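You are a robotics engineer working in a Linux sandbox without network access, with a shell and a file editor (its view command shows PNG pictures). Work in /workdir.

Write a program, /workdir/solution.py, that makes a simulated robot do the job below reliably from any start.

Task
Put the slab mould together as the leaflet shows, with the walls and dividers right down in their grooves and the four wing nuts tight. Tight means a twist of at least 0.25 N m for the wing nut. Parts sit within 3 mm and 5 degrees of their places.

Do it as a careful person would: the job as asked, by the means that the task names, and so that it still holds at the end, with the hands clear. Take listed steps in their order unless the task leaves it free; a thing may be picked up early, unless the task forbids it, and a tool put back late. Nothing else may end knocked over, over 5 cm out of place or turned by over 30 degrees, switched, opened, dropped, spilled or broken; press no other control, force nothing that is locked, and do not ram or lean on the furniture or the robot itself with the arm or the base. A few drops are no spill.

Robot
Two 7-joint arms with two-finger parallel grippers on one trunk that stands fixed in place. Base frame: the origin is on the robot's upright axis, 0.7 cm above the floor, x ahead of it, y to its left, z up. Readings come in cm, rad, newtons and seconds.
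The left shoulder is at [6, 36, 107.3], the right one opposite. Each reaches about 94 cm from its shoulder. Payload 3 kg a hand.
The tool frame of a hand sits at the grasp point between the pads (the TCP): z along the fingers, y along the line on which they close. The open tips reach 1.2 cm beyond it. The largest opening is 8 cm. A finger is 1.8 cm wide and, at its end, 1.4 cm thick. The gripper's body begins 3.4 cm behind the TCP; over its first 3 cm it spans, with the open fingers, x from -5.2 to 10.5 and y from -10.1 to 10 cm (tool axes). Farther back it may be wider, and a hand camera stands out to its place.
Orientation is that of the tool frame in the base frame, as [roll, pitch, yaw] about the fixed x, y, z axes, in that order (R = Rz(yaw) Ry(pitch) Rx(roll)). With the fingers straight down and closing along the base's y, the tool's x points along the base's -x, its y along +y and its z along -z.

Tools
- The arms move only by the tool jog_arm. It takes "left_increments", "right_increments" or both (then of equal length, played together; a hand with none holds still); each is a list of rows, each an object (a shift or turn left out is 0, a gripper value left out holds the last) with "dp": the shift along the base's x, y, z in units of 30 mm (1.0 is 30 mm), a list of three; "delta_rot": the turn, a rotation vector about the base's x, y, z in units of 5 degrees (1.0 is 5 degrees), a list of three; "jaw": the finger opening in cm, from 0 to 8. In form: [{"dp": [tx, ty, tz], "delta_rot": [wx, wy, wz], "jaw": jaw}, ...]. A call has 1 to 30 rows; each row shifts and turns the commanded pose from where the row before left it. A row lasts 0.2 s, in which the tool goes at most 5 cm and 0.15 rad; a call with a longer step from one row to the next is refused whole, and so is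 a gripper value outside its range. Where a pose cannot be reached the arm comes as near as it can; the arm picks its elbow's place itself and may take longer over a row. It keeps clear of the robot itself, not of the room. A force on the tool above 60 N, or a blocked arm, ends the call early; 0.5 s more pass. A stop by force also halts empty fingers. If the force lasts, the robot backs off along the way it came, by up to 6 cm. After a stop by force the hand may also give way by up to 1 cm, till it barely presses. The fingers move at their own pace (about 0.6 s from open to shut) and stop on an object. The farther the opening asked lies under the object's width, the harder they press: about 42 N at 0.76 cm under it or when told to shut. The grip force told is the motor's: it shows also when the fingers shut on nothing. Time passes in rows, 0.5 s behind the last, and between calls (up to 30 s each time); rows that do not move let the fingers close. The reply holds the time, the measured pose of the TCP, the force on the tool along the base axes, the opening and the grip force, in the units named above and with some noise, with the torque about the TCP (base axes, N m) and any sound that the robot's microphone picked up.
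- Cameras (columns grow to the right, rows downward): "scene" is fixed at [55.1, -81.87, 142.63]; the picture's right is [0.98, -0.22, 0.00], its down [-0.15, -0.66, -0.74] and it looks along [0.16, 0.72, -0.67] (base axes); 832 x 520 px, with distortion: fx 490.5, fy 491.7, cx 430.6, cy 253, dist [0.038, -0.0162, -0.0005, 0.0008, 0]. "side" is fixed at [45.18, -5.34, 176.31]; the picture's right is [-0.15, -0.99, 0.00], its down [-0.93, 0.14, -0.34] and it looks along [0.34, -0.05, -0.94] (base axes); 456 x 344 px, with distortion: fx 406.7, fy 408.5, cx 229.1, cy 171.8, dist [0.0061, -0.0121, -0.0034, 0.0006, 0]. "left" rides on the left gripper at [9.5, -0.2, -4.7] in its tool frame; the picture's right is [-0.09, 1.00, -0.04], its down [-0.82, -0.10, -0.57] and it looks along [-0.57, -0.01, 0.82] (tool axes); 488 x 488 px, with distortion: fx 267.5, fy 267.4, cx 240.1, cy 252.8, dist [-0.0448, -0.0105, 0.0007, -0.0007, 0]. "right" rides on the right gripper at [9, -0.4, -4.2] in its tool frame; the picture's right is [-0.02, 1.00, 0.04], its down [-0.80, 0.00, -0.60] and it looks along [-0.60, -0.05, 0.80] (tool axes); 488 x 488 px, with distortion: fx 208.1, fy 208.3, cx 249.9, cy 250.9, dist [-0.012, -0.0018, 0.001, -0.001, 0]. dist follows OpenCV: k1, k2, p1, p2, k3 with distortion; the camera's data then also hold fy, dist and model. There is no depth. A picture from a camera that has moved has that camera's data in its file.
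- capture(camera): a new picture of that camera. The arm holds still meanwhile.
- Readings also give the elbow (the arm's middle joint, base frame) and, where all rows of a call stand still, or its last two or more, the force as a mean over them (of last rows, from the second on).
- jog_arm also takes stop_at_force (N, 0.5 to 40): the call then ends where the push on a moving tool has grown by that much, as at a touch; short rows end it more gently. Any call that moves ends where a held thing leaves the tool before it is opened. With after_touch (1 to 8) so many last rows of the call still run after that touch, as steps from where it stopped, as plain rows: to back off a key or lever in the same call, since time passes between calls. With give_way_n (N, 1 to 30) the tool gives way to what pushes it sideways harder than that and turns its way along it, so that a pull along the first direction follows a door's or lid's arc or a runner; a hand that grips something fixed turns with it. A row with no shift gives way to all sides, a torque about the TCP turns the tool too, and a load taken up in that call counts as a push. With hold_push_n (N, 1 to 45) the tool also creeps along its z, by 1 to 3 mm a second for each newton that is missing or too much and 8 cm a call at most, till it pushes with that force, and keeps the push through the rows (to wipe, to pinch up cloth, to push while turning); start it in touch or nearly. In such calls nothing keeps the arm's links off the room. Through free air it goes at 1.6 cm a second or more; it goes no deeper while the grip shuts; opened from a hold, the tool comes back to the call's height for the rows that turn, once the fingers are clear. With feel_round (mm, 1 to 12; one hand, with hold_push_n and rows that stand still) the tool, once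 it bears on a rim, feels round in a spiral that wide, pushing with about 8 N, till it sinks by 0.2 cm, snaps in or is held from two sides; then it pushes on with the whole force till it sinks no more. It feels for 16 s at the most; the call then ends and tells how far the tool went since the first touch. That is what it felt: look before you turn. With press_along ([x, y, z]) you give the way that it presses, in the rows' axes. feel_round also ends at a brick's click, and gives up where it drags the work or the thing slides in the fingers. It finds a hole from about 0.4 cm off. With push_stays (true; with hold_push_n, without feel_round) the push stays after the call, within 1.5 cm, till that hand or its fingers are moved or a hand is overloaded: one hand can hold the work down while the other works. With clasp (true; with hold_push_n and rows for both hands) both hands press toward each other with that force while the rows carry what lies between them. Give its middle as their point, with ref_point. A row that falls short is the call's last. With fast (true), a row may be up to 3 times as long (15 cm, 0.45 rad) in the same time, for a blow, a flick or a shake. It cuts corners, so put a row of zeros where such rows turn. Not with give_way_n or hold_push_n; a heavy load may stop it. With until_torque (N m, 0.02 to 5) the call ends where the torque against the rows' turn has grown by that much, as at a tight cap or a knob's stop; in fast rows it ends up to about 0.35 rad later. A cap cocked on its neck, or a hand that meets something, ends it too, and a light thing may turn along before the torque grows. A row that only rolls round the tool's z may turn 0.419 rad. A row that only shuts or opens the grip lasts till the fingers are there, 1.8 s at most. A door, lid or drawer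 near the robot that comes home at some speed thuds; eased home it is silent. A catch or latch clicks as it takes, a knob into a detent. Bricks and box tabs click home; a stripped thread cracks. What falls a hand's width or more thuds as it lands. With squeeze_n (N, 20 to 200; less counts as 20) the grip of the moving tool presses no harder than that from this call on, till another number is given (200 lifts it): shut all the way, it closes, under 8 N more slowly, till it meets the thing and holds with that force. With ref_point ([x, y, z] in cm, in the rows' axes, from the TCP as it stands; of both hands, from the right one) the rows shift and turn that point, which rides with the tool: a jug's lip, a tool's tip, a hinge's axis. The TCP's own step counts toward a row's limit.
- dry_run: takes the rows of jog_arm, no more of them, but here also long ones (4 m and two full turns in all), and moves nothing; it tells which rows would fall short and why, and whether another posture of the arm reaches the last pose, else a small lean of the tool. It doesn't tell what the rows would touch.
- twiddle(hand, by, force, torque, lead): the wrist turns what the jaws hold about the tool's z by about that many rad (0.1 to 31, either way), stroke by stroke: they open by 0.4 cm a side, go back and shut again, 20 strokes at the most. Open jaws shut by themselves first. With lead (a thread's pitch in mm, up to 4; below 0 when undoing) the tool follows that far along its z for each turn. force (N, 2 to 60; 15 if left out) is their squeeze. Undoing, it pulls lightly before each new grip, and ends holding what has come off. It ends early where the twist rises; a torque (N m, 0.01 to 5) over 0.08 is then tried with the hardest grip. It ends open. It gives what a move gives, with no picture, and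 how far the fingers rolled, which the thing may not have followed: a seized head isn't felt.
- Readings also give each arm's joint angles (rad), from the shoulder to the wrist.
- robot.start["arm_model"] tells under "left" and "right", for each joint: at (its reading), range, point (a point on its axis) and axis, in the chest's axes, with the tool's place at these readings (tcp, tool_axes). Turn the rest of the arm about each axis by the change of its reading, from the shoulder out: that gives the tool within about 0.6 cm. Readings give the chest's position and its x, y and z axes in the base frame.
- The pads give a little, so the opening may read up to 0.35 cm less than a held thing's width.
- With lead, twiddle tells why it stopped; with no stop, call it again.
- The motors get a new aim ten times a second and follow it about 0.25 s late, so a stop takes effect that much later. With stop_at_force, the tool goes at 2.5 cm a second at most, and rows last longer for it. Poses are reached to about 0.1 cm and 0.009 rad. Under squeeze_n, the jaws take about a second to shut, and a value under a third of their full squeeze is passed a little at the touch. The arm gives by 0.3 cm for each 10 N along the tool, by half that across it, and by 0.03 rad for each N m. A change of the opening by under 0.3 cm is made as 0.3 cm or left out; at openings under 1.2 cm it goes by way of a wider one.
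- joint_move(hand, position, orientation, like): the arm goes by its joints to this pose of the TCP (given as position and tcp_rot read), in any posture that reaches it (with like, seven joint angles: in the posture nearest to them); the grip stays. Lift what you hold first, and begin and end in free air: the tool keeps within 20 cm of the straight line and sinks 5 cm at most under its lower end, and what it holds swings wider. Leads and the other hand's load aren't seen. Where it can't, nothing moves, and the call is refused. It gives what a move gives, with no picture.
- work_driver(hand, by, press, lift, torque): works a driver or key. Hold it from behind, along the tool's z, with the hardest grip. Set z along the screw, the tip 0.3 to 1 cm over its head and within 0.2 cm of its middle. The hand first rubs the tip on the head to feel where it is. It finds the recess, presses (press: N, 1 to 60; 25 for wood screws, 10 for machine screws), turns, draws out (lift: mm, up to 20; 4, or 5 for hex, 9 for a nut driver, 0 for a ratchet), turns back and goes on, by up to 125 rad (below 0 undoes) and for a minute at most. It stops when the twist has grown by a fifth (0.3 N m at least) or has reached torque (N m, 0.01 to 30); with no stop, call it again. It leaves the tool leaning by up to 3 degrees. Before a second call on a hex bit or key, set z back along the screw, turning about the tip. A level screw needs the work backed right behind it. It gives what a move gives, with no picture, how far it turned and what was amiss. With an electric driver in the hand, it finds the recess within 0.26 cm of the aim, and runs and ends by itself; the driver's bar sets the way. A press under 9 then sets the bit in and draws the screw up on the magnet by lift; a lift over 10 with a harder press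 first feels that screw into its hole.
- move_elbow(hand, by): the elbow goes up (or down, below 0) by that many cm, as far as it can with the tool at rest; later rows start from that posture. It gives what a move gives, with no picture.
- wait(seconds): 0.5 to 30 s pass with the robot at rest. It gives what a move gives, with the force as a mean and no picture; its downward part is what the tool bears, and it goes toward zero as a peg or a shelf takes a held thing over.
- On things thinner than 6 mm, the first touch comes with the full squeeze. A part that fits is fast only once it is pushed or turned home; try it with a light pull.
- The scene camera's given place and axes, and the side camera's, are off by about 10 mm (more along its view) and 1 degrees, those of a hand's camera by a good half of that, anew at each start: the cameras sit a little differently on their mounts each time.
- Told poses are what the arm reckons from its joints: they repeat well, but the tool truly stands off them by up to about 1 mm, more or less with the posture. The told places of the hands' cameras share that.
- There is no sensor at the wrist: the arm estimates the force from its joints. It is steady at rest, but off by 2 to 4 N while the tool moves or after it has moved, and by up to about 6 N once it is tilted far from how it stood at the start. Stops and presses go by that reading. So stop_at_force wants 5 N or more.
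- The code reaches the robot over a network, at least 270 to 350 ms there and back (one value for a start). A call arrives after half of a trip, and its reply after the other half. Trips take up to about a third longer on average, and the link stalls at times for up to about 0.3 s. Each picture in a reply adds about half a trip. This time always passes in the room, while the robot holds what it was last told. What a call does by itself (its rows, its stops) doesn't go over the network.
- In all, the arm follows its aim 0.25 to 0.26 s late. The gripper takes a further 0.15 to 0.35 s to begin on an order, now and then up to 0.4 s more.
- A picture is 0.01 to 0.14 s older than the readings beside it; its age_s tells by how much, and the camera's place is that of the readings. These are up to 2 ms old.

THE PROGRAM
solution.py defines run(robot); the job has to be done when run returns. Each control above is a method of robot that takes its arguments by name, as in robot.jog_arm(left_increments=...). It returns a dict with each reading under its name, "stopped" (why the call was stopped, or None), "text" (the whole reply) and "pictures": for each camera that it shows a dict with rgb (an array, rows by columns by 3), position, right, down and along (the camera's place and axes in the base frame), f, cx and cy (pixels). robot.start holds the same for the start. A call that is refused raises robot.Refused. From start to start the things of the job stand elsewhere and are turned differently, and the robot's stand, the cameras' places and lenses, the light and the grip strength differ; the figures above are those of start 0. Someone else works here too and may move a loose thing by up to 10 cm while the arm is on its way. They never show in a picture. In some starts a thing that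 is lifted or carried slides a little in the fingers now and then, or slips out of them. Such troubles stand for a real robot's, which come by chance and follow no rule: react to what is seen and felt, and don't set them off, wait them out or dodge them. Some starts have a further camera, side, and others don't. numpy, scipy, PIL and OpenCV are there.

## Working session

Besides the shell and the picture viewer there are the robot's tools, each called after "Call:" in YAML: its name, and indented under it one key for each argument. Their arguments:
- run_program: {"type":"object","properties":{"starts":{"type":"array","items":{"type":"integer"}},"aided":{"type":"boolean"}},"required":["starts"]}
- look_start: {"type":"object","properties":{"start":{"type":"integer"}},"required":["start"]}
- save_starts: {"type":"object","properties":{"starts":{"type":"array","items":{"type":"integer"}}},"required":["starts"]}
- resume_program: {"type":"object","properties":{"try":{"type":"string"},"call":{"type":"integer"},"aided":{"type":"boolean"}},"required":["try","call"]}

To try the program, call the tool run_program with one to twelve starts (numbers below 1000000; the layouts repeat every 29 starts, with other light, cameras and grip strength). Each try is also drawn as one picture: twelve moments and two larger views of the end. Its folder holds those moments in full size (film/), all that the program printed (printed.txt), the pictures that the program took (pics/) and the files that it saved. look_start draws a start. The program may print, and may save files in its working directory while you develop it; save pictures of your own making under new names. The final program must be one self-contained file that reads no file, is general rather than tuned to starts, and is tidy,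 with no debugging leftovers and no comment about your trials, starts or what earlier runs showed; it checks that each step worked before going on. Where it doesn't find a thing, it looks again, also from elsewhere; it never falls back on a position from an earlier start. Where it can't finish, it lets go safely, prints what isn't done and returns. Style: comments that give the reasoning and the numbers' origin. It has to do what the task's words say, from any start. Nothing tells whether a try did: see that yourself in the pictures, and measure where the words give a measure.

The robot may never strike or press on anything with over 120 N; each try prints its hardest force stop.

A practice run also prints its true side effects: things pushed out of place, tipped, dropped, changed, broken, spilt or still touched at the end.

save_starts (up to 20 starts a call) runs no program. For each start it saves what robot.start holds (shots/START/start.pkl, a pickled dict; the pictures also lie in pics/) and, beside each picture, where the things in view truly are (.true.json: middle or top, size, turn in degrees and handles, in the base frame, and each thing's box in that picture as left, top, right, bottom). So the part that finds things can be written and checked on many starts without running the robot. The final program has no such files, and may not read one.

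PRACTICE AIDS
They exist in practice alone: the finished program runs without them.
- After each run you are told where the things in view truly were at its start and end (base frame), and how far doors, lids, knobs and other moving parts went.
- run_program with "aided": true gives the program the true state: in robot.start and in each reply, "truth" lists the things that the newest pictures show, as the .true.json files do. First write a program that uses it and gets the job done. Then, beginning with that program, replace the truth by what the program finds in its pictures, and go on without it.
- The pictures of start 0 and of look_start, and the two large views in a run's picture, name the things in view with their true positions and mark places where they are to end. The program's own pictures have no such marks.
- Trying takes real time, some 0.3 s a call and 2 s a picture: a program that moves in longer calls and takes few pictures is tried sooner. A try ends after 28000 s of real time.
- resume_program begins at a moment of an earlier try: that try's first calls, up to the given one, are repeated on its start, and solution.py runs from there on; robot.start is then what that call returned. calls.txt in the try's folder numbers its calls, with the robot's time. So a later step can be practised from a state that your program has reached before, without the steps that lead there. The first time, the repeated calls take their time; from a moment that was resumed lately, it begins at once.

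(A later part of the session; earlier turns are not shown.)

Call:
run_program:
  starts: [0,1,3,4,6,7,10,12,13,14,16,25]
  aided: true

```text
start 0: the program ran to its end; ended at 85 s after 48 calls; force stops 1, the hardest at 85 N; side effects: none; picture: runs/010_start0/film.png
truly, at the start (base frame, cm): slab mould base middle [79.1, -11.7, 78.0], turned -95.0 degrees; long mould wall middle [77.3, 27.8, 76.9], turned 178.0 degrees; short mould wall middle [82.8, 17.2, 76.9], turned 178.0 degrees; long white divider middle [69.1, -29.8, 76.5], turned 174.0 degrees; short blue divider middle [68.3, -38.0, 76.5], turned 174.0 degrees; clamp bar middle [54.7, -27.5, 74.7], turned -95.0 degrees; long mould wall middle [77.1, 22.9, 76.9], turned 178.0 degrees; short mould wall middle [84.0, 12.2, 76.9], turned -2.0 degrees; long white divider middle [68.9, -32.6, 76.5], turned 173.0 degrees; short blue divider middle [67.9, -42.1, 76.5], turned 174.0 degrees; clamp bar middle [67.9, -49.0, 74.7], turned -180.0 degrees; wing nut middle [72.0, 19.4, 75.1], turned -122.0 degrees; wing nut middle [70.6, 11.0, 75.1], turned 134.0 degrees; wing nut middle [66.3, 19.0, 75.1], turned -111.0 degrees; wing nut middle [62.9, 9.4, 74.1], turned 157.0 degrees; divider board middle [68.2, -39.5, 74.4], turned -96.0 degrees
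truly, at the end (base frame, cm): slab mould base middle [79.1, -11.7, 78.0], turned -95.0 degrees; long mould wall middle [77.3, 27.8, 76.9], turned 178.0 degrees; short mould wall middle [82.8, 17.2, 76.9], turned 178.0 degrees; long white divider middle [69.1, -29.8, 76.5], turned 174.0 degrees; short blue divider middle [68.3, -38.0, 76.5], turned 174.0 degrees; clamp bar middle [54.7, -27.5, 74.7], turned -95.0 degrees; long mould wall middle [77.1, 22.9, 76.9], turned 178.0 degrees; short mould wall middle [84.0, 12.2, 76.9], turned -2.0 degrees; long white divider middle [68.9, -32.6, 76.5], turned 173.0 degrees; short blue divider middle [67.9, -42.1, 76.5], turned 174.0 degrees; clamp bar middle [67.9, -49.0, 74.7], turned -180.0 degrees; wing nut middle [72.0, 19.4, 75.1], turned -122.0 degrees; wing nut middle [70.6, 11.0, 75.1], turned 134.0 degrees; wing nut middle [66.3, 19.0, 75.1], turned -111.0 degrees; wing nut middle [62.9, 9.4, 74.1], turned 157.0 degrees; divider board middle [68.2, -39.5, 74.4], turned -96.0 degrees

start 1: the program ran to its end; ended at 84 s after 48 calls; force stops 0; side effects: none; picture: runs/010_start1/film.png
truly, at the start (base frame, cm): slab mould base middle [73.9, -12.9, 79.2], turned 0.0 degrees; long mould wall middle [76.7, 29.0, 78.1], turned 173.0 degrees; short mould wall middle [81.1, 18.5, 78.1], turned 173.0 degrees; long white divider middle [70.3, -29.8, 77.8], turned 179.0 degrees; short blue divider middle [68.6, -38.6, 77.8], turned -173.0 degrees; clamp bar middle [70.0, -45.4, 76.1], turned 179.0 degrees; long mould wall middle [76.2, 24.3, 78.1], turned 173.0 degrees; short mould wall middle [80.6, 13.8, 78.1], turned -7.0 degrees; long white divider middle [68.1, -33.9, 77.8],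 turned 164.0 degrees; short blue divider middle [70.1, -41.7, 77.8], turned 179.0 degrees; clamp bar middle [70.0, -49.6, 76.1], turned 179.0 degrees; wing nut middle [68.8, 19.1, 76.5], turned 9.0 degrees; wing nut middle [68.7, 13.6, 76.5], turned 156.0 degrees; wing nut middle [62.1, 19.1, 76.2], turned -25.0 degrees; wing nut middle [62.4, 14.9, 76.5], turned -179.0 degrees; wall board middle [75.8, 21.5, 75.8], turned -97.0 degrees
truly, at the end (base frame, cm): slab mould base middle [73.9, -12.9, 79.2], turned 0.0 degrees; long mould wall middle [76.7, 29.0, 78.1], turned 173.0 degrees; short mould wall middle [81.1, 18.5, 78.1], turned 173.0 degrees; long white divider middle [70.3, -29.8, 77.8], turned 179.0 degrees; short blue divider middle [68.6, -38.6, 77.8], turned -173.0 degrees; clamp bar middle [70.0, -45.4, 76.1], turned 179.0 degrees; long mould wall middle [76.2, 24.3, 78.1], turned 173.0 degrees; short mould wall middle [80.6, 13.8, 78.1], turned -7.0 degrees; long white divider middle [68.1, -33.9, 77.8], turned 164.0 degrees; short blue divider middle [70.1, -41.7, 77.8], turned 179.0 degrees; clamp bar middle [70.0, -49.6, 76.1], turned 179.0 degrees; wing nut middle [68.8, 19.1, 76.5], turned 9.0 degrees; wing nut middle [68.7, 13.6, 76.5], turned 156.0 degrees; wing nut middle [62.1, 19.1, 76.2], turned -25.0 degrees; wing nut middle [62.4, 14.9, 76.5], turned -179.0 degrees; divider board middle [70.1, -39.2, 75.8], turned -91.0 degrees

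start 3: the program ran to its end; ended at 86 s after 48 calls; force stops 0; side effects: none; picture: runs/010_start3/film.png
truly, at the start (base frame, cm): slab mould base middle [77.9, -3.8, 78.2], turned -175.0 degrees; long mould wall middle [75.5, 34.1, 77.0], turned -166.0 degrees; short mould wall middle [83.7, 25.5, 77.0], turned -166.0 degrees; long white divider middle [72.3, -25.3, 76.7], turned -165.0 degrees; short blue divider middle [74.4, -33.3, 76.7], turned -166.0 degrees; clamp bar middle [75.5, -41.5, 74.9], turned -169.0 degrees; long mould wall middle [76.7, 29.3, 77.0], turned -166.0 degrees; short mould wall middle [84.9, 20.8, 77.0], turned 14.0 degrees; long white divider middle [74.8, -28.4, 76.7], turned -170.0 degrees; short blue divider middle [75.4, -37.2, 76.7], turned -165.0 degrees; clamp bar middle [85.9, -43.3, 74.9], turned -167.0 degrees; wing nut middle [71.3, 21.4, 75.3], turned 105.0 degrees; wing nut middle [73.5, 15.6, 75.0], turned 132.0 degrees; wing nut middle [67.3, 23.4, 75.3], turned -107.0 degrees; wing nut middle [64.7, 14.5, 75.0], turned 41.0 degrees; wall board middle [77.4, 26.5, 74.6], turned -76.0 degrees
truly, at the end (base frame, cm): slab mould base middle [77.9, -3.8, 78.2], turned -175.0 degrees; long mould wall middle [75.5, 34.1, 77.0], turned -166.0 degrees; short mould wall middle [83.7, 25.5, 77.0], turned -166.0 degrees; long white divider middle [72.3, -25.3, 76.7], turned -165.0 degrees; short blue divider middle [74.4, -33.3, 76.7], turned -166.0 degrees; clamp bar middle [75.5, -41.5, 74.9], turned -169.0 degrees; long mould wall middle [76.7, 29.3, 77.0], turned -166.0 degrees; short mould wall middle [84.9, 20.8, 77.0], turned 14.0 degrees; long white divider middle [74.8, -28.4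, 76.7], turned -170.0 degrees; short blue divider middle [75.4, -37.2, 76.7], turned -165.0 degrees; clamp bar middle [85.9, -43.3, 74.9], turned -167.0 degrees; wing nut middle [71.3, 21.4, 75.3], turned 105.0 degrees; wing nut middle [73.5, 15.6, 75.0], turned 132.0 degrees; wing nut middle [67.3, 23.4, 75.3], turned -107.0 degrees; wing nut middle [64.7, 14.5, 75.0], turned 41.0 degrees; divider board middle [74.8, -34.8, 74.6], turned -75.0 degrees

start 4: the program ran to its end; ended at 81 s after 48 calls; force stops 0; side effects: none; picture: runs/010_start4/film.png
truly, at the start (base frame, cm): slab mould base middle [80.3, 2.0, 79.4], turned 174.0 degrees; long mould wall middle [82.5, 40.3, 78.3], turned 170.0 degrees; short mould wall middle [86.4, 29.5, 78.3], turned 170.0 degrees; long white divider middle [73.1, -18.4, 78.0], turned 180.0 degrees; short blue divider middle [72.5, -27.6, 78.0], turned 179.0 degrees; clamp bar middle [73.4, -33.9, 76.3], turned -180.0 degrees; long mould wall middle [81.7, 35.6, 78.3], turned 170.0 degrees; short mould wall middle [85.6, 24.8, 78.3], turned -10.0 degrees; long white divider middle [71.0, -22.8, 78.0], turned -166.0 degrees; short blue divider middle [74.2, -29.2, 78.0], turned 179.0 degrees; clamp bar middle [73.0, -38.4, 76.3], turned 180.0 degrees; wing nut middle [73.7, 30.8, 76.6], turned 38.0 degrees; wing nut middle [71.2, 27.0, 76.3], turned -44.0 degrees; wing nut middle [65.0, 33.4, 75.6], turned 163.0 degrees; wing nut middle [66.4, 22.6, 75.6], turned -106.0 degrees; wall board middle [81.2, 32.8, 75.9], turned -100.0 degrees
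truly, at the end (base frame, cm): slab mould base middle [80.3, 2.0, 79.4], turned 174.0 degrees; long mould wall middle [82.5, 40.3, 78.3], turned 170.0 degrees; short mould wall middle [86.4, 29.5, 78.3], turned 170.0 degrees; long white divider middle [73.1, -18.4, 78.0], turned 180.0 degrees; short blue divider middle [72.5, -27.6, 78.0], turned 179.0 degrees; clamp bar middle [73.4, -33.9, 76.3], turned -180.0 degrees; long mould wall middle [81.7, 35.6, 78.3], turned 170.0 degrees; short mould wall middle [85.6, 24.8, 78.3], turned -10.0 degrees; long white divider middle [71.0, -22.8, 78.0], turned -166.0 degrees; short blue divider middle [74.2, -29.2, 78.0], turned 179.0 degrees; clamp bar middle [73.0, -38.4, 76.3], turned 180.0 degrees; wing nut middle [73.7, 30.8, 76.6], turned 38.0 degrees; wing nut middle [71.2, 27.0, 76.3], turned -44.0 degrees; wing nut middle [65.0, 33.4, 75.6], turned 163.0 degrees; wing nut middle [66.4, 22.6, 75.6], turned -106.0 degrees; divider board middle [73.1, -27.9, 75.9], turned -90.0 degrees

start 6: the program ran to its end; ended at 87 s after 48 calls; force stops 0; side effects: none; picture: runs/010_start6/film.png
truly, at the start (base frame, cm): slab mould base middle [77.1, -1.5, 77.9], turned -75.0 degrees; long mould wall middle [71.1, 34.4, 76.8], turned -168.0 degrees; short mould wall middle [78.9, 25.8, 76.8], turned -168.0 degrees; long white divider middle [76.1, -22.6, 76.4], turned -162.0 degrees; short blue divider middle [77.8, -29.2, 76.4], turned 16.0 degrees; clamp bar middle [81.1, -37.8, 74.7], turned -162.0 degrees; long mould wall middle [72.1, 29.7, 76.8], turned -168.0 degrees; short mould wall middle [79.9, 21.1, 76.8], turned 12.0 degrees; long white divider middle [77.4, -26.5, 76.4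], turned -162.0 degrees; short blue divider middle [80.9, -35.2, 76.4], turned -162.0 degrees; clamp bar middle [85.7, -41.7, 74.7], turned -171.0 degrees; wing nut middle [66.8, 20.8, 75.1], turned -6.0 degrees; wing nut middle [67.9, 15.6, 74.8], turned 85.0 degrees; wing nut middle [57.2, 24.7, 74.2], turned 127.0 degrees; wing nut middle [61.9, 20.7, 74.8], turned 107.0 degrees; wall board middle [72.7, 26.9, 74.4], turned -78.0 degrees
truly, at the end (base frame, cm): slab mould base middle [77.1, -1.5, 77.9], turned -75.0 degrees; long mould wall middle [71.1, 34.4, 76.8], turned -168.0 degrees; short mould wall middle [78.9, 25.8, 76.8], turned -168.0 degrees; long white divider middle [76.1, -22.6, 76.4], turned -162.0 degrees; short blue divider middle [77.8, -29.2, 76.4], turned 16.0 degrees; clamp bar middle [81.1, -37.8, 74.7], turned -162.0 degrees; long mould wall middle [72.1, 29.7, 76.8], turned -168.0 degrees; short mould wall middle [79.9, 21.1, 76.8], turned 12.0 degrees; long white divider middle [77.4, -26.5, 76.4], turned -162.0 degrees; short blue divider middle [80.9, -35.2, 76.4], turned -162.0 degrees; clamp bar middle [85.7, -41.7, 74.7], turned -171.0 degrees; wing nut middle [66.8, 20.8, 75.1], turned -6.0 degrees; wing nut middle [67.9, 15.6, 74.8], turned 85.0 degrees; wing nut middle [57.2, 24.7, 74.2], turned 127.0 degrees; wing nut middle [61.9, 20.7, 74.8], turned 107.0 degrees; wall board middle [72.7, 26.9, 74.4], turned -78.0 degrees

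start 7: the program ran to its end; ended at 89 s after 48 calls; force stops 0; side effects: none; picture: runs/010_start7/film.png
truly, at the start (base frame, cm): slab mould base middle [80.9, -4.6, 79.0], turned 83.0 degrees; long mould wall middle [77.2, 32.0, 77.8], turned 173.0 degrees; short mould wall middle [82.0, 20.5, 77.8], turned 173.0 degrees; long white divider middle [71.7, -25.3, 77.5], turned 164.0 degrees; short blue divider middle [68.6, -33.1, 77.5], turned 164.0 degrees; clamp bar middle [67.5, -44.1, 75.6], turned 157.0 degrees; long mould wall middle [76.6, 26.9, 77.8], turned 173.0 degrees; short mould wall middle [81.4, 15.4, 77.8], turned -7.0 degrees; long white divider middle [70.3, -30.7, 77.5], turned 164.0 degrees; short blue divider middle [68.8, -37.4, 77.5], turned 158.0 degrees; clamp bar middle [61.1, -46.5, 75.6], turned 149.0 degrees; wing nut middle [70.3, 20.5, 76.0], turned -70.0 degrees; wing nut middle [67.2, 17.6, 76.0], turned -18.0 degrees; wing nut middle [61.1, 20.7, 75.7], turned -34.0 degrees; wing nut middle [62.1, 14.1, 74.9], turned -143.0 degrees; divider board middle [68.7, -36.4, 75.2], turned -106.0 degrees
truly, at the end (base frame, cm): slab mould base middle [80.9, -4.6, 79.0], turned 83.0 degrees; long mould wall middle [77.2, 32.0, 77.8], turned 173.0 degrees; short mould wall middle [82.0, 20.5, 77.8], turned 173.0 degrees; long white divider middle [71.7, -25.3, 77.5], turned 164.0 degrees; short blue divider middle [68.6, -33.1, 77.5], turned 164.0 degrees; clamp bar middle [67.5, -44.1, 75.6], turned 157.0 degrees; long mould wall middle [76.6, 26.9, 77.8], turned 173.0 degrees; short mould wall middle [81.4, 15.4, 77.8], turned -7.0 degrees; long white divider middle [70.3, -30.7, 77.5], turned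 164.0 degrees; short blue divider middle [68.8, -37.4, 77.5], turned 158.0 degrees; clamp bar middle [61.1, -46.5, 75.6], turned 149.0 degrees; wing nut middle [70.3, 20.5, 76.0], turned -70.0 degrees; wing nut middle [67.2, 17.6, 76.0], turned -18.0 degrees; wing nut middle [61.1, 20.7, 75.7], turned -34.0 degrees; wing nut middle [62.1, 14.1, 74.9], turned -143.0 degrees; divider board middle [68.7, -36.4, 75.2], turned -106.0 degrees

start 10: the program ran to its end; ended at 86 s after 48 calls; force stops 0; side effects: none; picture: runs/010_start10/film.png
truly, at the start (base frame, cm): slab mould base middle [81.6, 12.9, 77.9], turned -95.0 degrees; long mould wall middle [79.6, 49.2, 76.7], turned -179.0 degrees; short mould wall middle [86.2, 40.8, 76.7], turned -179.0 degrees; long white divider middle [80.9, -11.3, 76.4], turned -153.0 degrees; short blue divider middle [83.5, -18.2, 76.4], turned 13.0 degrees; clamp bar middle [83.8, -25.8, 74.6], turned -171.0 degrees; long mould wall middle [79.7, 44.2, 76.7], turned -179.0 degrees; short mould wall middle [85.9, 34.0, 76.7], turned 1.0 degrees; long white divider middle [83.9, -14.5, 76.4], turned -163.0 degrees; short blue divider middle [84.9, -20.5, 76.4], turned -174.0 degrees; clamp bar middle [86.1, -30.5, 74.6], turned -168.0 degrees; wing nut middle [72.0, 37.1, 75.0], turned 45.0 degrees; wing nut middle [70.7, 31.9, 74.7], turned -167.0 degrees; wing nut middle [66.6, 38.2, 75.0], turned 165.0 degrees; wing nut middle [64.1, 29.5, 73.9], turned 170.0 degrees; divider board middle [83.8, -19.8, 74.3], turned -78.0 degrees
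truly, at the end (base frame, cm): slab mould base middle [81.6, 12.9, 77.9], turned -95.0 degrees; long mould wall middle [79.6, 49.2, 76.7], turned -179.0 degrees; short mould wall middle [86.2, 40.8, 76.7], turned -179.0 degrees; long white divider middle [80.9, -11.3, 76.4], turned -153.0 degrees; short blue divider middle [83.5, -18.2, 76.4], turned 13.0 degrees; clamp bar middle [83.8, -25.8, 74.6], turned -171.0 degrees; long mould wall middle [79.7, 44.2, 76.7], turned -179.0 degrees; short mould wall middle [85.9, 34.0, 76.7], turned 1.0 degrees; long white divider middle [83.9, -14.5, 76.4], turned -163.0 degrees; short blue divider middle [84.9, -20.5, 76.4], turned -174.0 degrees; clamp bar middle [86.1, -30.5, 74.6], turned -168.0 degrees; wing nut middle [72.0, 37.1, 75.0], turned 45.0 degrees; wing nut middle [70.7, 31.9, 74.7], turned -167.0 degrees; wing nut middle [66.6, 38.2, 75.0], turned 165.0 degrees; wing nut middle [64.1, 29.5, 73.9], turned 170.0 degrees; wall board middle [79.8, 41.2, 74.3], turned -89.0 degrees

start 12: the program ran to its end; ended at 90 s after 48 calls; force stops 0; side effects: none; picture: runs/010_start12/film.png
truly, at the start (base frame, cm): slab mould base middle [75.2, -1.3, 78.2], turned -105.0 degrees; long mould wall middle [72.8, 36.1, 77.1], turned -177.0 degrees; short mould wall middle [78.9, 26.7, 77.1], turned -177.0 degrees; long white divider middle [72.8, -21.6, 76.8], turned 176.0 degrees; short blue divider middle [71.0, -29.0, 76.8], turned 176.0 degrees; clamp bar middle [70.8, -38.4, 75.1], turned -6.0 degrees; long mould wall middle [73.0, 31.4, 77.1], turned -177.0 degrees; short mould wall middle [78.8, 24.0, 77.1], turned 2.0 degrees; long white divider middle [70.8, -25.6, 76.8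], turned -2.0 degrees; short blue divider middle [71.2, -35.5, 76.8], turned 177.0 degrees; clamp bar middle [71.7, -43.3, 75.1], turned -179.0 degrees; wing nut middle [68.5, 25.8, 75.5], turned 175.0 degrees; wing nut middle [68.6, 20.1, 75.5], turned -173.0 degrees; wing nut middle [59.5, 23.9, 75.2], turned 1.0 degrees; wing nut middle [59.4, 20.3, 75.2], turned -48.0 degrees; wall board middle [73.2, 28.7, 74.8], turned -87.0 degrees
truly, at the end (base frame, cm): slab mould base middle [75.2, -1.3, 78.2], turned -105.0 degrees; long mould wall middle [72.8, 36.1, 77.1], turned -177.0 degrees; short mould wall middle [78.9, 26.7, 77.1], turned -177.0 degrees; long white divider middle [72.8, -21.6, 76.8], turned 176.0 degrees; short blue divider middle [71.0, -29.0, 76.8], turned 176.0 degrees; clamp bar middle [70.8, -38.4, 75.1], turned -6.0 degrees; long mould wall middle [73.0, 31.4, 77.1], turned -177.0 degrees; short mould wall middle [78.8, 24.0, 77.1], turned 2.0 degrees; long white divider middle [70.8, -25.6, 76.8], turned -2.0 degrees; short blue divider middle [71.2, -35.5, 76.8], turned 177.0 degrees; clamp bar middle [71.7, -43.3, 75.1], turned -179.0 degrees; wing nut middle [68.5, 25.8, 75.5], turned 175.0 degrees; wing nut middle [68.6, 20.1, 75.5], turned -173.0 degrees; wing nut middle [59.5, 23.9, 75.2], turned 1.0 degrees; wing nut middle [59.4, 20.3, 75.2], turned -48.0 degrees; divider board middle [71.3, -33.1, 74.8], turned -93.0 degrees

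start 13: the program ran to its end; ended at 85 s after 48 calls; force stops 0; side effects: none; picture: runs/010_start13/film.png
truly, at the start (base frame, cm): slab mould base middle [76.8, 4.7, 78.6], turned -163.0 degrees; long mould wall middle [77.3, 41.8, 77.5], turned 179.0 degrees; short mould wall middle [82.8, 31.8, 77.5], turned 179.0 degrees; long white divider middle [73.1, -17.6, 77.1], turned -165.0 degrees; short blue divider middle [73.3, -24.2, 77.1], turned 180.0 degrees; clamp bar middle [76.4, -31.4, 75.4], turned -163.0 degrees; long mould wall middle [77.2, 37.1, 77.5], turned 179.0 degrees; short mould wall middle [82.7, 29.1, 77.5], turned -2.0 degrees; long white divider middle [74.3, -20.1, 77.1], turned -164.0 degrees; short blue divider middle [76.5, -27.8, 77.1], turned -164.0 degrees; clamp bar middle [79.7, -34.3, 75.4], turned -165.0 degrees; wing nut middle [70.9, 31.0, 75.8], turned 117.0 degrees; wing nut middle [71.0, 23.4, 74.8], turned 74.0 degrees; wing nut middle [64.7, 33.6, 75.8], turned 103.0 degrees; wing nut middle [60.1, 29.1, 74.8], turned -45.0 degrees; wall board middle [77.2, 34.2, 75.1], turned -91.0 degrees
truly, at the end (base frame, cm): slab mould base middle [76.8, 4.7, 78.6], turned -163.0 degrees; long mould wall middle [77.3, 41.8, 77.5], turned 179.0 degrees; short mould wall middle [82.8, 31.8, 77.5], turned 179.0 degrees; long white divider middle [73.1, -17.6, 77.1], turned -165.0 degrees; short blue divider middle [73.3, -24.2, 77.1], turned 180.0 degrees; clamp bar middle [76.4, -31.4, 75.4], turned -163.0 degrees; long mould wall middle [77.2, 37.1, 77.5], turned 179.0 degrees; short mould wall middle [82.7, 29.1, 77.5], turned -2.0 degrees; long white divider middle [74.3, -20.1, 77.1],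 turned -164.0 degrees; short blue divider middle [76.5, -27.8, 77.1], turned -164.0 degrees; clamp bar middle [79.7, -34.3, 75.4], turned -165.0 degrees; wing nut middle [70.9, 31.0, 75.8], turned 117.0 degrees; wing nut middle [71.0, 23.4, 74.8], turned 74.0 degrees; wing nut middle [64.7, 33.6, 75.8], turned 103.0 degrees; wing nut middle [60.1, 29.1, 74.8], turned -45.0 degrees; wall board middle [77.2, 34.2, 75.1], turned -91.0 degrees

start 14: the program ran to its end; ended at 83 s after 48 calls; force stops 0; side effects: none; picture: runs/010_start14/film.png
truly, at the start (base frame, cm): slab mould base middle [75.7, 5.1, 78.7], turned -79.0 degrees; long mould wall middle [74.4, 42.0, 77.6], turned -175.0 degrees; short mould wall middle [81.0, 32.3, 77.6], turned -175.0 degrees; long white divider middle [77.9, -17.3, 77.2], turned 177.0 degrees; short blue divider middle [76.1, -27.2, 77.2], turned -179.0 degrees; clamp bar middle [78.5, -33.2, 75.5], turned -4.0 degrees; long mould wall middle [74.8, 37.1, 77.6], turned -175.0 degrees; short mould wall middle [82.8, 27.6, 77.6], turned 5.0 degrees; long white divider middle [77.7, -21.4, 77.2], turned 177.0 degrees; short blue divider middle [77.4, -29.5, 77.2], turned 177.0 degrees; clamp bar middle [75.4, -38.0, 75.5], turned 180.0 degrees; wing nut middle [68.6, 32.2, 75.9], turned -44.0 degrees; wing nut middle [69.5, 22.7, 74.8], turned 155.0 degrees; wing nut middle [58.8, 32.3, 74.8], turned 108.0 degrees; wing nut middle [66.2, 25.8, 75.6], turned 90.0 degrees; wall board middle [75.0, 34.2, 75.1], turned -85.0 degrees
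truly, at the end (base frame, cm): slab mould base middle [75.7, 5.1, 78.7], turned -79.0 degrees; long mould wall middle [74.4, 42.0, 77.6], turned -175.0 degrees; short mould wall middle [81.0, 32.3, 77.6], turned -175.0 degrees; long white divider middle [77.9, -17.3, 77.2], turned 177.0 degrees; short blue divider middle [76.1, -27.2, 77.2], turned -179.0 degrees; clamp bar middle [78.5, -33.2, 75.5], turned -4.0 degrees; long mould wall middle [74.8, 37.1, 77.6], turned -175.0 degrees; short mould wall middle [82.8, 27.6, 77.6], turned 5.0 degrees; long white divider middle [77.7, -21.4, 77.2], turned 177.0 degrees; short blue divider middle [77.4, -29.5, 77.2], turned 177.0 degrees; clamp bar middle [75.4, -38.0, 75.5], turned 180.0 degrees; wing nut middle [68.6, 32.2, 75.9], turned -44.0 degrees; wing nut middle [69.5, 22.7, 74.8], turned 155.0 degrees; wing nut middle [58.8, 32.3, 74.8], turned 108.0 degrees; wing nut middle [66.2, 25.8, 75.6], turned 90.0 degrees; wall board middle [75.0, 34.2, 75.1], turned -85.0 degrees

start 16: the program ran to its end; ended at 84 s after 48 calls; force stops 1, the hardest at 131 N; side effects: none; picture: runs/010_start16/film.png
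truly, at the start (base frame, cm): slab mould base middle [73.0, -9.1, 77.7], turned 78.0 degrees; long mould wall middle [75.6, 28.8, 76.6], turned -172.0 degrees; short mould wall middle [82.8, 19.6, 76.6], turned -172.0 degrees; long white divider middle [71.8, -28.8, 76.2], turned 160.0 degrees; short blue divider middle [67.8, -38.4, 76.2], turned 160.0 degrees; clamp bar middle [66.0, -44.8, 74.5], turned -17.0 degrees; long mould wall middle [76.3, 24.0, 76.6], turned -172.0 degrees; short mould wall middle [83.4, 14.9, 76.6], turned 8.0 degrees; long white divider middle [70.2, -34.5, 76.2], turned -6.0 degrees; short blue divider middle [67.1, -40.6, 76.2], turned 156.0 degrees; clamp bar middle [64.5, -50.3, 74.5], turned 162.0 degrees; wing nut middle [70.1, 19.3, 74.9], turned -83.0 degrees; wing nut middle [67.7, 10.6, 74.6], turned 121.0 degrees; wing nut middle [67.3, 15.1, 74.9], turned 13.0 degrees; wing nut middle [60.0, 13.7, 73.8], turned 177.0 degrees; wall board middle [76.7, 21.2, 74.2], turned -82.0 degrees
truly, at the end (base frame, cm): slab mould base middle [73.0, -9.1, 77.7], turned 78.0 degrees; long mould wall middle [75.6, 28.8, 76.6], turned -172.0 degrees; short mould wall middle [82.8, 19.6, 76.6], turned -172.0 degrees; long white divider middle [71.8, -28.8, 76.2], turned 160.0 degrees; short blue divider middle [67.8, -38.4, 76.2], turned 160.0 degrees; clamp bar middle [66.0, -44.8, 74.5], turned -17.0 degrees; long mould wall middle [76.3, 24.0, 76.6], turned -172.0 degrees; short mould wall middle [83.4, 14.9, 76.6], turned 8.0 degrees; long white divider middle [70.2, -34.5, 76.2], turned -6.0 degrees; short blue divider middle [67.1, -40.6, 76.2], turned 156.0 degrees; clamp bar middle [64.5, -50.3, 74.5], turned 162.0 degrees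; wing nut middle [70.1, 19.3, 74.9], turned -83.0 degrees; wing nut middle [67.7, 10.6, 74.6], turned 121.0 degrees; wing nut middle [67.3, 15.1, 74.9], turned 13.0 degrees; wing nut middle [60.0, 13.7, 73.8], turned 177.0 degrees; divider board middle [67.3, -39.9, 74.2], turned -110.0 degrees

start 25: the program ran to its end; ended at 84 s after 48 calls; force stops 0; side effects: none; picture: runs/010_start25/film.png
truly, at the start (base frame, cm): slab mould base middle [81.5, 0.1, 78.0], turned 169.0 degrees; long mould wall middle [76.8, 34.7, 76.9], turned -172.0 degrees; short mould wall middle [82.3, 26.8, 76.9], turned 7.0 degrees; long white divider middle [79.3, -24.6, 76.5], turned -7.0 degrees; short blue divider middle [78.7, -31.3, 76.5], turned 176.0 degrees; clamp bar middle [75.5, -38.5, 74.7], turned 174.0 degrees; long mould wall middle [75.6, 31.6, 76.9], turned -173.0 degrees; short mould wall middle [82.9, 21.8, 76.9], turned 7.0 degrees; long white divider middle [78.1, -28.5, 76.5], turned 173.0 degrees; short blue divider middle [77.5, -33.7, 76.5], turned 180.0 degrees; clamp bar middle [77.8, -44.0, 74.7], turned 176.0 degrees; wing nut middle [68.1, 24.9, 75.1], turned -20.0 degrees; wing nut middle [70.3, 18.6, 75.1], turned 94.0 degrees; wing nut middle [62.9, 24.3, 74.8], turned -141.0 degrees; wing nut middle [65.0, 21.4, 74.8], turned 32.0 degrees; wall board middle [76.0, 28.6, 74.4], turned -83.0 degrees
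truly, at the end (base frame, cm): slab mould base middle [81.5, 0.1, 78.0], turned 169.0 degrees; long mould wall middle [76.8, 34.7, 76.9], turned -172.0 degrees; short mould wall middle [82.3, 26.8, 76.9], turned 7.0 degrees; long white divider middle [79.3, -24.6, 76.5], turned -7.0 degrees; short blue divider middle [78.7, -31.3, 76.5], turned 176.0 degrees; clamp bar middle [75.5, -38.5, 74.7], turned 174.0 degrees; long mould wall middle [75.6, 31.6, 76.9], turned -173.0 degrees; short mould wall middle [82.9, 21.8, 76.9], turned 7.0 degrees; long white divider middle [78.1, -28.5, 76.5], turned 173.0 degrees; short blue divider middle [77.5, -33.7, 76.5], turned 180.0 degrees; clamp bar middle [77.8, -44.0, 74.7], turned 176.0 degrees; wing nut middle [68.1, 24.9, 75.1], turned -20.0 degrees; wing nut middle [70.3, 18.6, 75.1], turned 94.0 degrees; wing nut middle [62.9, 24.3, 74.8], turned -141.0 degrees; wing nut middle [65.0, 21.4, 74.8], turned 32.0 degrees; wall board middle [76.0, 28.6, 74.4], turned -83.0 degrees
```

```bash
cd /workdir; ls runs; grep -v '^$' runs/*_start4/printed.txt | cut -c1-150
```

```text
003_start0
004_start0
005_start0
006_start0
007_start0
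008_start0
009_start0
010_start0
010_start1
010_start10
010_start12
010_start13
010_start14
010_start16
010_start25
010_start3
010_start4
010_start6
010_start7
left [ 52.  42. 101.] err [0.06 0.17] model [31.7 62.5 -7.4] q4,q6,q7 [140.  50.  -6.] None
right [ 52. -42. 101.] err [0.07 0.13] model [31.7 62.5  7.4] q4,q6,q7 [140.  50.  -6.] None
left [67. 46. 99.] err [0.11 0.2 ] model [ 9.8 95.7 -8.1] q4,q6,q7 [ 87.  84. -10.] None
left [67. 28. 99.] err [0.02 0.09] model [10.  95.5  6.5] q4,q6,q7 [88. 83.  6.] None
left [67. 10. 99.] err [0.08 0.25] model [ 5.9 99.7 20.8] q4,q6,q7 [74. 87. 21.] None
left [75.  2. 89.] err [0.04 0.23] model [ 8.1 52.  31.9] q4,q6,q7 [82. 40. 33.] None
left [74.  7. 93.] err [0.03 0.14] model [  2.7  91.6 -16.1] q4,q6,q7 [ 58.  80. -13.] None
left [80.  9. 90.] err [0.08 0.24] model [  1.6  81.8 -70. ] q4,q6,q7 [ 50.  71. -65.] None
left [80.  7. 94.] err [0.1  0.17] model [   1.2   86.7 -108.7] q4,q6,q7 [  47.   76. -103.] None
left [73. -4. 91.] err [0.16 0.34] model [ 3.2 76.4 73.5] q4,q6,q7 [61. 64. 72.] None
left [79.  4. 97.] err [0.15 0.33] model [   6.7   55.4 -150.3] q4,q6,q7 [  75.   48. -137.] None
left [79. 21. 97.] err [0.08 0.17] model [  12.3   46.  -164.4] q4,q6,q7 [  94.   38. -149.] None
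left [79. 38. 97.] err [0.12 0.15] model [  13.9   43.5 -182.1] q4,q6,q7 [  99.   34. -166.] None
left [ 52.  42. 101.] err [0.1  0.36] model [ 31.7  62.5 -97.4] q4,q6,q7 [ 139.   50. -102.] None
right [ 67. -46.  99.] err [0.06 0.23] model [ 9.8 95.7  8.1] q4,q6,q7 [ 87.  83. -10.] None
right [ 67. -28.  99.] err [0.03 0.25] model [10.  95.5 -6.5] q4,q6,q7 [89. 83.  6.] None
right [ 67. -10.  99.] err [0.06 0.25] model [  5.9  99.8 -20.8] q4,q6,q7 [74. 87. 21.] None
right [75.  2. 89.] err [0.04 0.37] model [  6.1  55.6 -34.4] q4,q6,q7 [74. 44. 35.] None
right [74. -3. 93.] err [0.12 0.4 ] model [ 1.  97.1 13.7] q4,q6,q7 [ 47.  85. -12.] None
right [79. -5. 90.] err [0.14 0.26] model [ 1.1 83.5 67.4] q4,q6,q7 [ 46.  72. -63.] None
right [78. -4. 94.] err [0.08 0.15] model [  1.1  86.8 106.2] q4,q6,q7 [  47.   76. -101.] None
right [73.  8. 91.] err [0.24 0.33] model [  1.   83.4 -75.4] q4,q6,q7 [47. 71. 75.] None
right [79. -4. 97.] err [0.27 0.12] model [  6.7  55.4 150.3] q4,q6,q7 [  75.   48. -137.] None
right [ 79. -21.  97.] err [0.26 0.17] model [ 12.3  46.  164.4] q4,q6,q7 [  94.   38. -149.] None
right [ 79. -38.  97.] err [0.25 0.11] model [ 13.9  43.6 182.2] q4,q6,q7 [  99.   34. -166.] None
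right [ 52. -42. 101.] err [0.26 0.28] model [31.7 62.5 97.4] q4,q6,q7 [ 140.   50. -102.] None
```

```bash
cd /workdir && ls . src dev runs && cat src/a_geom.py src/c_arm.py dev/collect1.py
```

```text
.:
dev
pics
runs
shots
solution.py
src
start0

dev:
cal0.py
collect1.py
e1.py
e2.py
e3.py
e4.py
e5.py
e6.py
e7.py
geo.py
lay.png
lay.py
lib0.py
m0.png
m1.png
m2.png
meas1.py
meas2.py
meas3.py
mont.py
mount0.pkl
v.png
view.py
vis0.py

runs:
003_start0
004_start0
005_start0
006_start0
007_start0
008_start0
009_start0
010_start0
010_start1
010_start10
010_start12
010_start13
010_start14
010_start16
010_start25
010_start3
010_start4
010_start6
010_start7

src:
a_geom.py
c_arm.py
"""Assemble the slab mould in the leaflet's order, using the two hand cameras.

Lengths are in cm and angles in degrees unless a name or comment says otherwise.
A pose is a 4 x 4 matrix in the robot's base frame.
"""
import itertools

import cv2
import numpy as np
from scipy import ndimage
from scipy.optimize import least_squares
from scipy.spatial.transform import Rotation

X, Y, Z = np.eye(3)


class Trouble(Exception):
    """A step did not go as planned; the caller looks again and retries."""


# --------------------------------------------------------------------------
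# Poses
# --------------------------------------------------------------------------

def unit(v):
    v = np.asarray(v, float)
    return v / (np.linalg.norm(v, axis=-1, keepdims=True) + 1e-12)


def turn(rotvec):
    """Rotation matrix of a rotation vector given in degrees."""
    return cv2.Rodrigues(np.radians(np.asarray(rotvec, float)))[0]


def rotvec_of(rotation):
    return np.degrees(Rotation.from_matrix(rotation).as_rotvec())


def pose(at=(0, 0, 0), rotation=None):
    result = np.eye(4)
    result[:3, 3] = at
    if rotation is not None:
        result[:3, :3] = rotation
    return result


def inverse(p):
    return pose(-p[:3, :3].T @ p[:3, 3], p[:3, :3].T)


def apply(p, points):
    return np.asarray(points, float) @ p[:3, :3].T + p[:3, 3]


def shifted(p, by):
    return pose(p[:3, 3] + by, p[:3, :3])


def nudged(p, step):
    """The pose after a shift step[:3] and a turn step[3:6] in its own axes."""
    return p @ pose(step[:3], turn(step[3:6]))


def heading(v):
    return float(np.degrees(np.arctan2(v[1], v[0])))


def angle_between(a, b):
    return float(np.degrees(np.arccos(np.clip(unit(a) @ unit(b), -1, 1))))


def swing(a, b):
    """Rotation vector of the shortest turn from direction a to direction b."""
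    return unit(np.cross(a, b)) * angle_between(a, b)


def wrapped(angle, about=0.0):
    return (angle - about + 180) % 360 - 180 + about


def apart(a, b):
    """Distance and angle between two poses."""
    return (float(np.linalg.norm(a[:3, 3] - b[:3, 3])),
            float(np.linalg.norm(rotvec_of(a[:3, :3] @ b[:3, :3].T))))


def between(a, b, share):
    return pose(a[:3, 3] + share * (b[:3, 3] - a[:3, 3]),
                turn(share * rotvec_of(b[:3, :3] @ a[:3, :3].T)) @ a[:3, :3])


def hand_pose(at, yaw=0.0, lean=0.0):
    """Fingers down, the camera facing `yaw`; `lean` swings the tips that way."""
    return pose(at, turn(yaw * Z) @ turn(-lean * Y) @ np.diag([-1.0, 1.0, -1.0]))


# --------------------------------------------------------------------------
# Arms
# --------------------------------------------------------------------------

class Arm:
    """One arm: what it can reach, and moves between absolute poses.

    jog_arm takes steps from the last commanded pose, so that pose (`aim`) is
    tracked here and tied to the measured one again whenever a call ends early.
    """

    def __init__(self, robot, name, readings):
        self.robot, self.name, self.readings = robot, name, readings
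        self.side = 1 if name == "left" else -1
        model = robot.start["arm_model"][name]
        joints = np.array(model["point"])
        self.shoulder = joints[0] + robot.start["chest position"]
        self.upper = np.linalg.norm(joints[3] - joints[0])
        self.fore = np.linalg.norm(joints[4] - joints[3])
        self.offset = 8.8    # wrist centre to the roll axis (arm_model)
        self.length = 20.7   # from there along the roll axis to the TCP
        self.roll_range = np.sort(self.side * np.degrees(model["range"][6]))
        self.aim = self.pose
        self.mount = np.zeros(6)   # true camera pose relative to the told one
        self.gains = np.ones(3)    # white balance of the camera

    def read(self, what):
        return np.array(self.readings[f"{self.name}_{what}"], float)

    @property
    def pose(self):
        return pose(self.read("position"), Rotation.from_euler("xyz", self.read("tcp_rot")).as_matrix())

    @property
    def opening(self):
        return float(self.read("gripper_width"))

    def posture(self, tool):
        """Spare reach, wrist bend, roll and wrist centre for a pose, elbow up."""
        axis = tool[:3, 2]
        flange = tool[:3, 3] - self.length * axis
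        forearm = unit(flange - self.shoulder)
        for _ in range(4):
            outward = unit(forearm - (forearm @ axis) * axis)
            wrist = flange - self.offset * outward
            span = np.linalg.norm(wrist - self.shoulder)
            along = (wrist - self.shoulder) / span
            cosine = min(1.0, (span ** 2 + self.fore ** 2 - self.upper ** 2) / (2 * span * self.fore))
            forearm = cosine * along - np.sqrt(1 - cosine ** 2) * unit(Z - along[2] * along)
        bend = np.degrees(np.arctan2(forearm @ outward, forearm @ axis))
        roll = np.degrees(np.arctan2(np.cross(outward, tool[:3, 0]) @ axis, -outward @ tool[:3, 0]))
        return self.upper + self.fore - span, bend, wrapped(roll, self.roll_range.mean()), wrist

    def reaches(self, tool, spare=1.0):
        """Clear of the stretched or folded elbow, the straight wrist and the roll stops."""
        left_over, bend, roll, _ = self.posture(tool)
        return (spare < left_over < 42 and 15 < bend < 150
                and self.roll_range[0] + 8 < roll < self.roll_range[1] - 8)

    def route(self, start, goal):
        """Poses along a straight line, rolling the way that avoids the roll stop."""
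        ends = []
        for tool in (start, goal):
            tilt = swing(-Z, tool[:3, 2])
            yaw = heading(-(turn(-tilt) @ tool[:3, 0]))
            _, _, roll, wrist = self.posture(tool)
            ends.append(np.r_[tool[:3, 3], tilt, wrapped(yaw, roll + heading(wrist - self.shoulder))])
        change = ends[1] - ends[0]
        # A row may go 5 cm and 8.6 degrees; stay a little under both.
        count = int(max(np.linalg.norm(change[:3]) / 4.0, (np.linalg.norm(change[3:6]) + abs(change[6])) / 8.0)) + 1
        states = [ends[0] + change * k / count for k in range(1, count + 1)]
        return [pose(s[:3], turn(s[3:6]) @ hand_pose(s[:3], s[6])[:3, :3]) for s in states]

    def line(self, goal, step):
        """Poses from the aim straight to a nearby goal, `step` cm a row."""
        distance, angle = apart(self.aim, goal)
        count = int(max(distance / step, angle / 6.0)) + 1
        return [between(self.aim, goal, k / count) for k in range(1, count + 1)]

    def rows(self, path):
        return [{"dp": ((b[:3, 3] - a[:3, 3]) / 3.0).tolist(),
                 "delta_rot": (rotvec_of(b[:3, :3] @ a[:3, :3].T) / 5.0).tolist()}
                for a, b in zip([self.aim] + path, path)]

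    def send(self, rows, **options):
        reply = self.robot.jog_arm(**{self.name + "_increments": rows}, **options)
        self.readings.update(reply)
        return reply["stopped"]

    def stopped_on(self, path):
        """After a stop the command lies on the path, as far along as the tool got."""
        here = self.pose
        steps = [between(a, b, share) for a, b in zip([self.aim] + path, path) for share in np.linspace(0, 1, 11)]
        nearest = min(steps, key=lambda p: np.dot(apart(p, here), (1.0, 0.2)))
        distance, angle = apart(nearest, here)
        self.aim = nearest if distance < 0.25 and angle < 2.0 else here

    def follow(self, path, jaw=None, **options):
        """Play a list of poses; returns why the move stopped early, or None."""
        for first in range(0, len(path), 30):
            piece = path[first:first + 30]
            rows = self.rows(piece)
            if jaw is not None:
                rows[0]["jaw"] = float(jaw)
            stopped = self.send(rows, **options)
            if stopped:
                self.stopped_on(piece)
                return stopped
            self.aim = piece[-1]
        return None

    def slide(self, goal, step=1.5, **options):
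        return self.follow(self.line(goal, step), **options)

    def grip(self, opening, **options):
        self.send([{"jaw": float(opening)}], **options)

    def look(self):
        return View(self.robot.capture(camera=self.name)["pictures"][self.name], self)


import pickle
SH=[]
class View:
    def __init__(s,pic,arm):
        p=dict(pic); p.update(cam=arm.name,tool=arm.pose,tcp=arm.pose[:3,3],R=arm.pose[:3,:3],jaw=arm.opening,tag=TAG[0],q=arm.read('joint angles'))
        p['png']=cv2.imencode('.png',p.pop('rgb'))[1]
        SH.append(p)
TAG=['']
def run(robot):
    rd=dict(robot.start); L,R=Arm(robot,'left',rd),Arm(robot,'right',rd)
    B=[t for t in robot.start['truth'] if t['name'].startswith('slab')][0]
    c=np.array(B['centre']); z0=B['foot_top_z'][0]; c[2]=z0+2.2
    def go(a,T):
        st=a.follow(a.route(a.aim,T)); po=a.posture(T); q=a.read('joint angles')
        print(a.name,T[:3,3].round(0),'err',np.round(apart(a.pose,T),2),'model',np.round(po[:3],1),'q4,q6,q7',np.degrees(q[[3,5,6]]).round(0),st)
    for a in (L,R): go(a,hand_pose([52,a.side*42,101]))
    for a in (L,R):
        TAG[0]='survey'
        for y in (46,28,10):
            go(a,hand_pose([67,a.side*y,99],0,-20)); a.look()
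        TAG[0]='cal'
        n=0
        for yaw,lean,back,up,side in ((0,15,5,12,0),(-40,-10,8,16,0),(-90,0,7,13,7),(-130,0,5,17,12),(40,5,10,14,6)):
            f=turn(a.side*yaw*Z)
            at=c-back*f[:,0]+up*Z
            d=unit((a.shoulder-at)*[1,1,0])
            while not a.reaches(hand_pose(at,a.side*yaw,lean),0.7): at=at+.5*d
            go(a,hand_pose(at,a.side*yaw,lean)); a.look()
        TAG[0]='survey'
        for y in (4,21,38):
            go(a,hand_pose([79,a.side*y,97],180,-20)); a.look()
        go(a,hand_pose([52,a.side*42,101],-a.side*90))
    pickle.dump((SH,robot.start['truth']),open('shots.pkl','wb'))
    print('\n'*3000)
```

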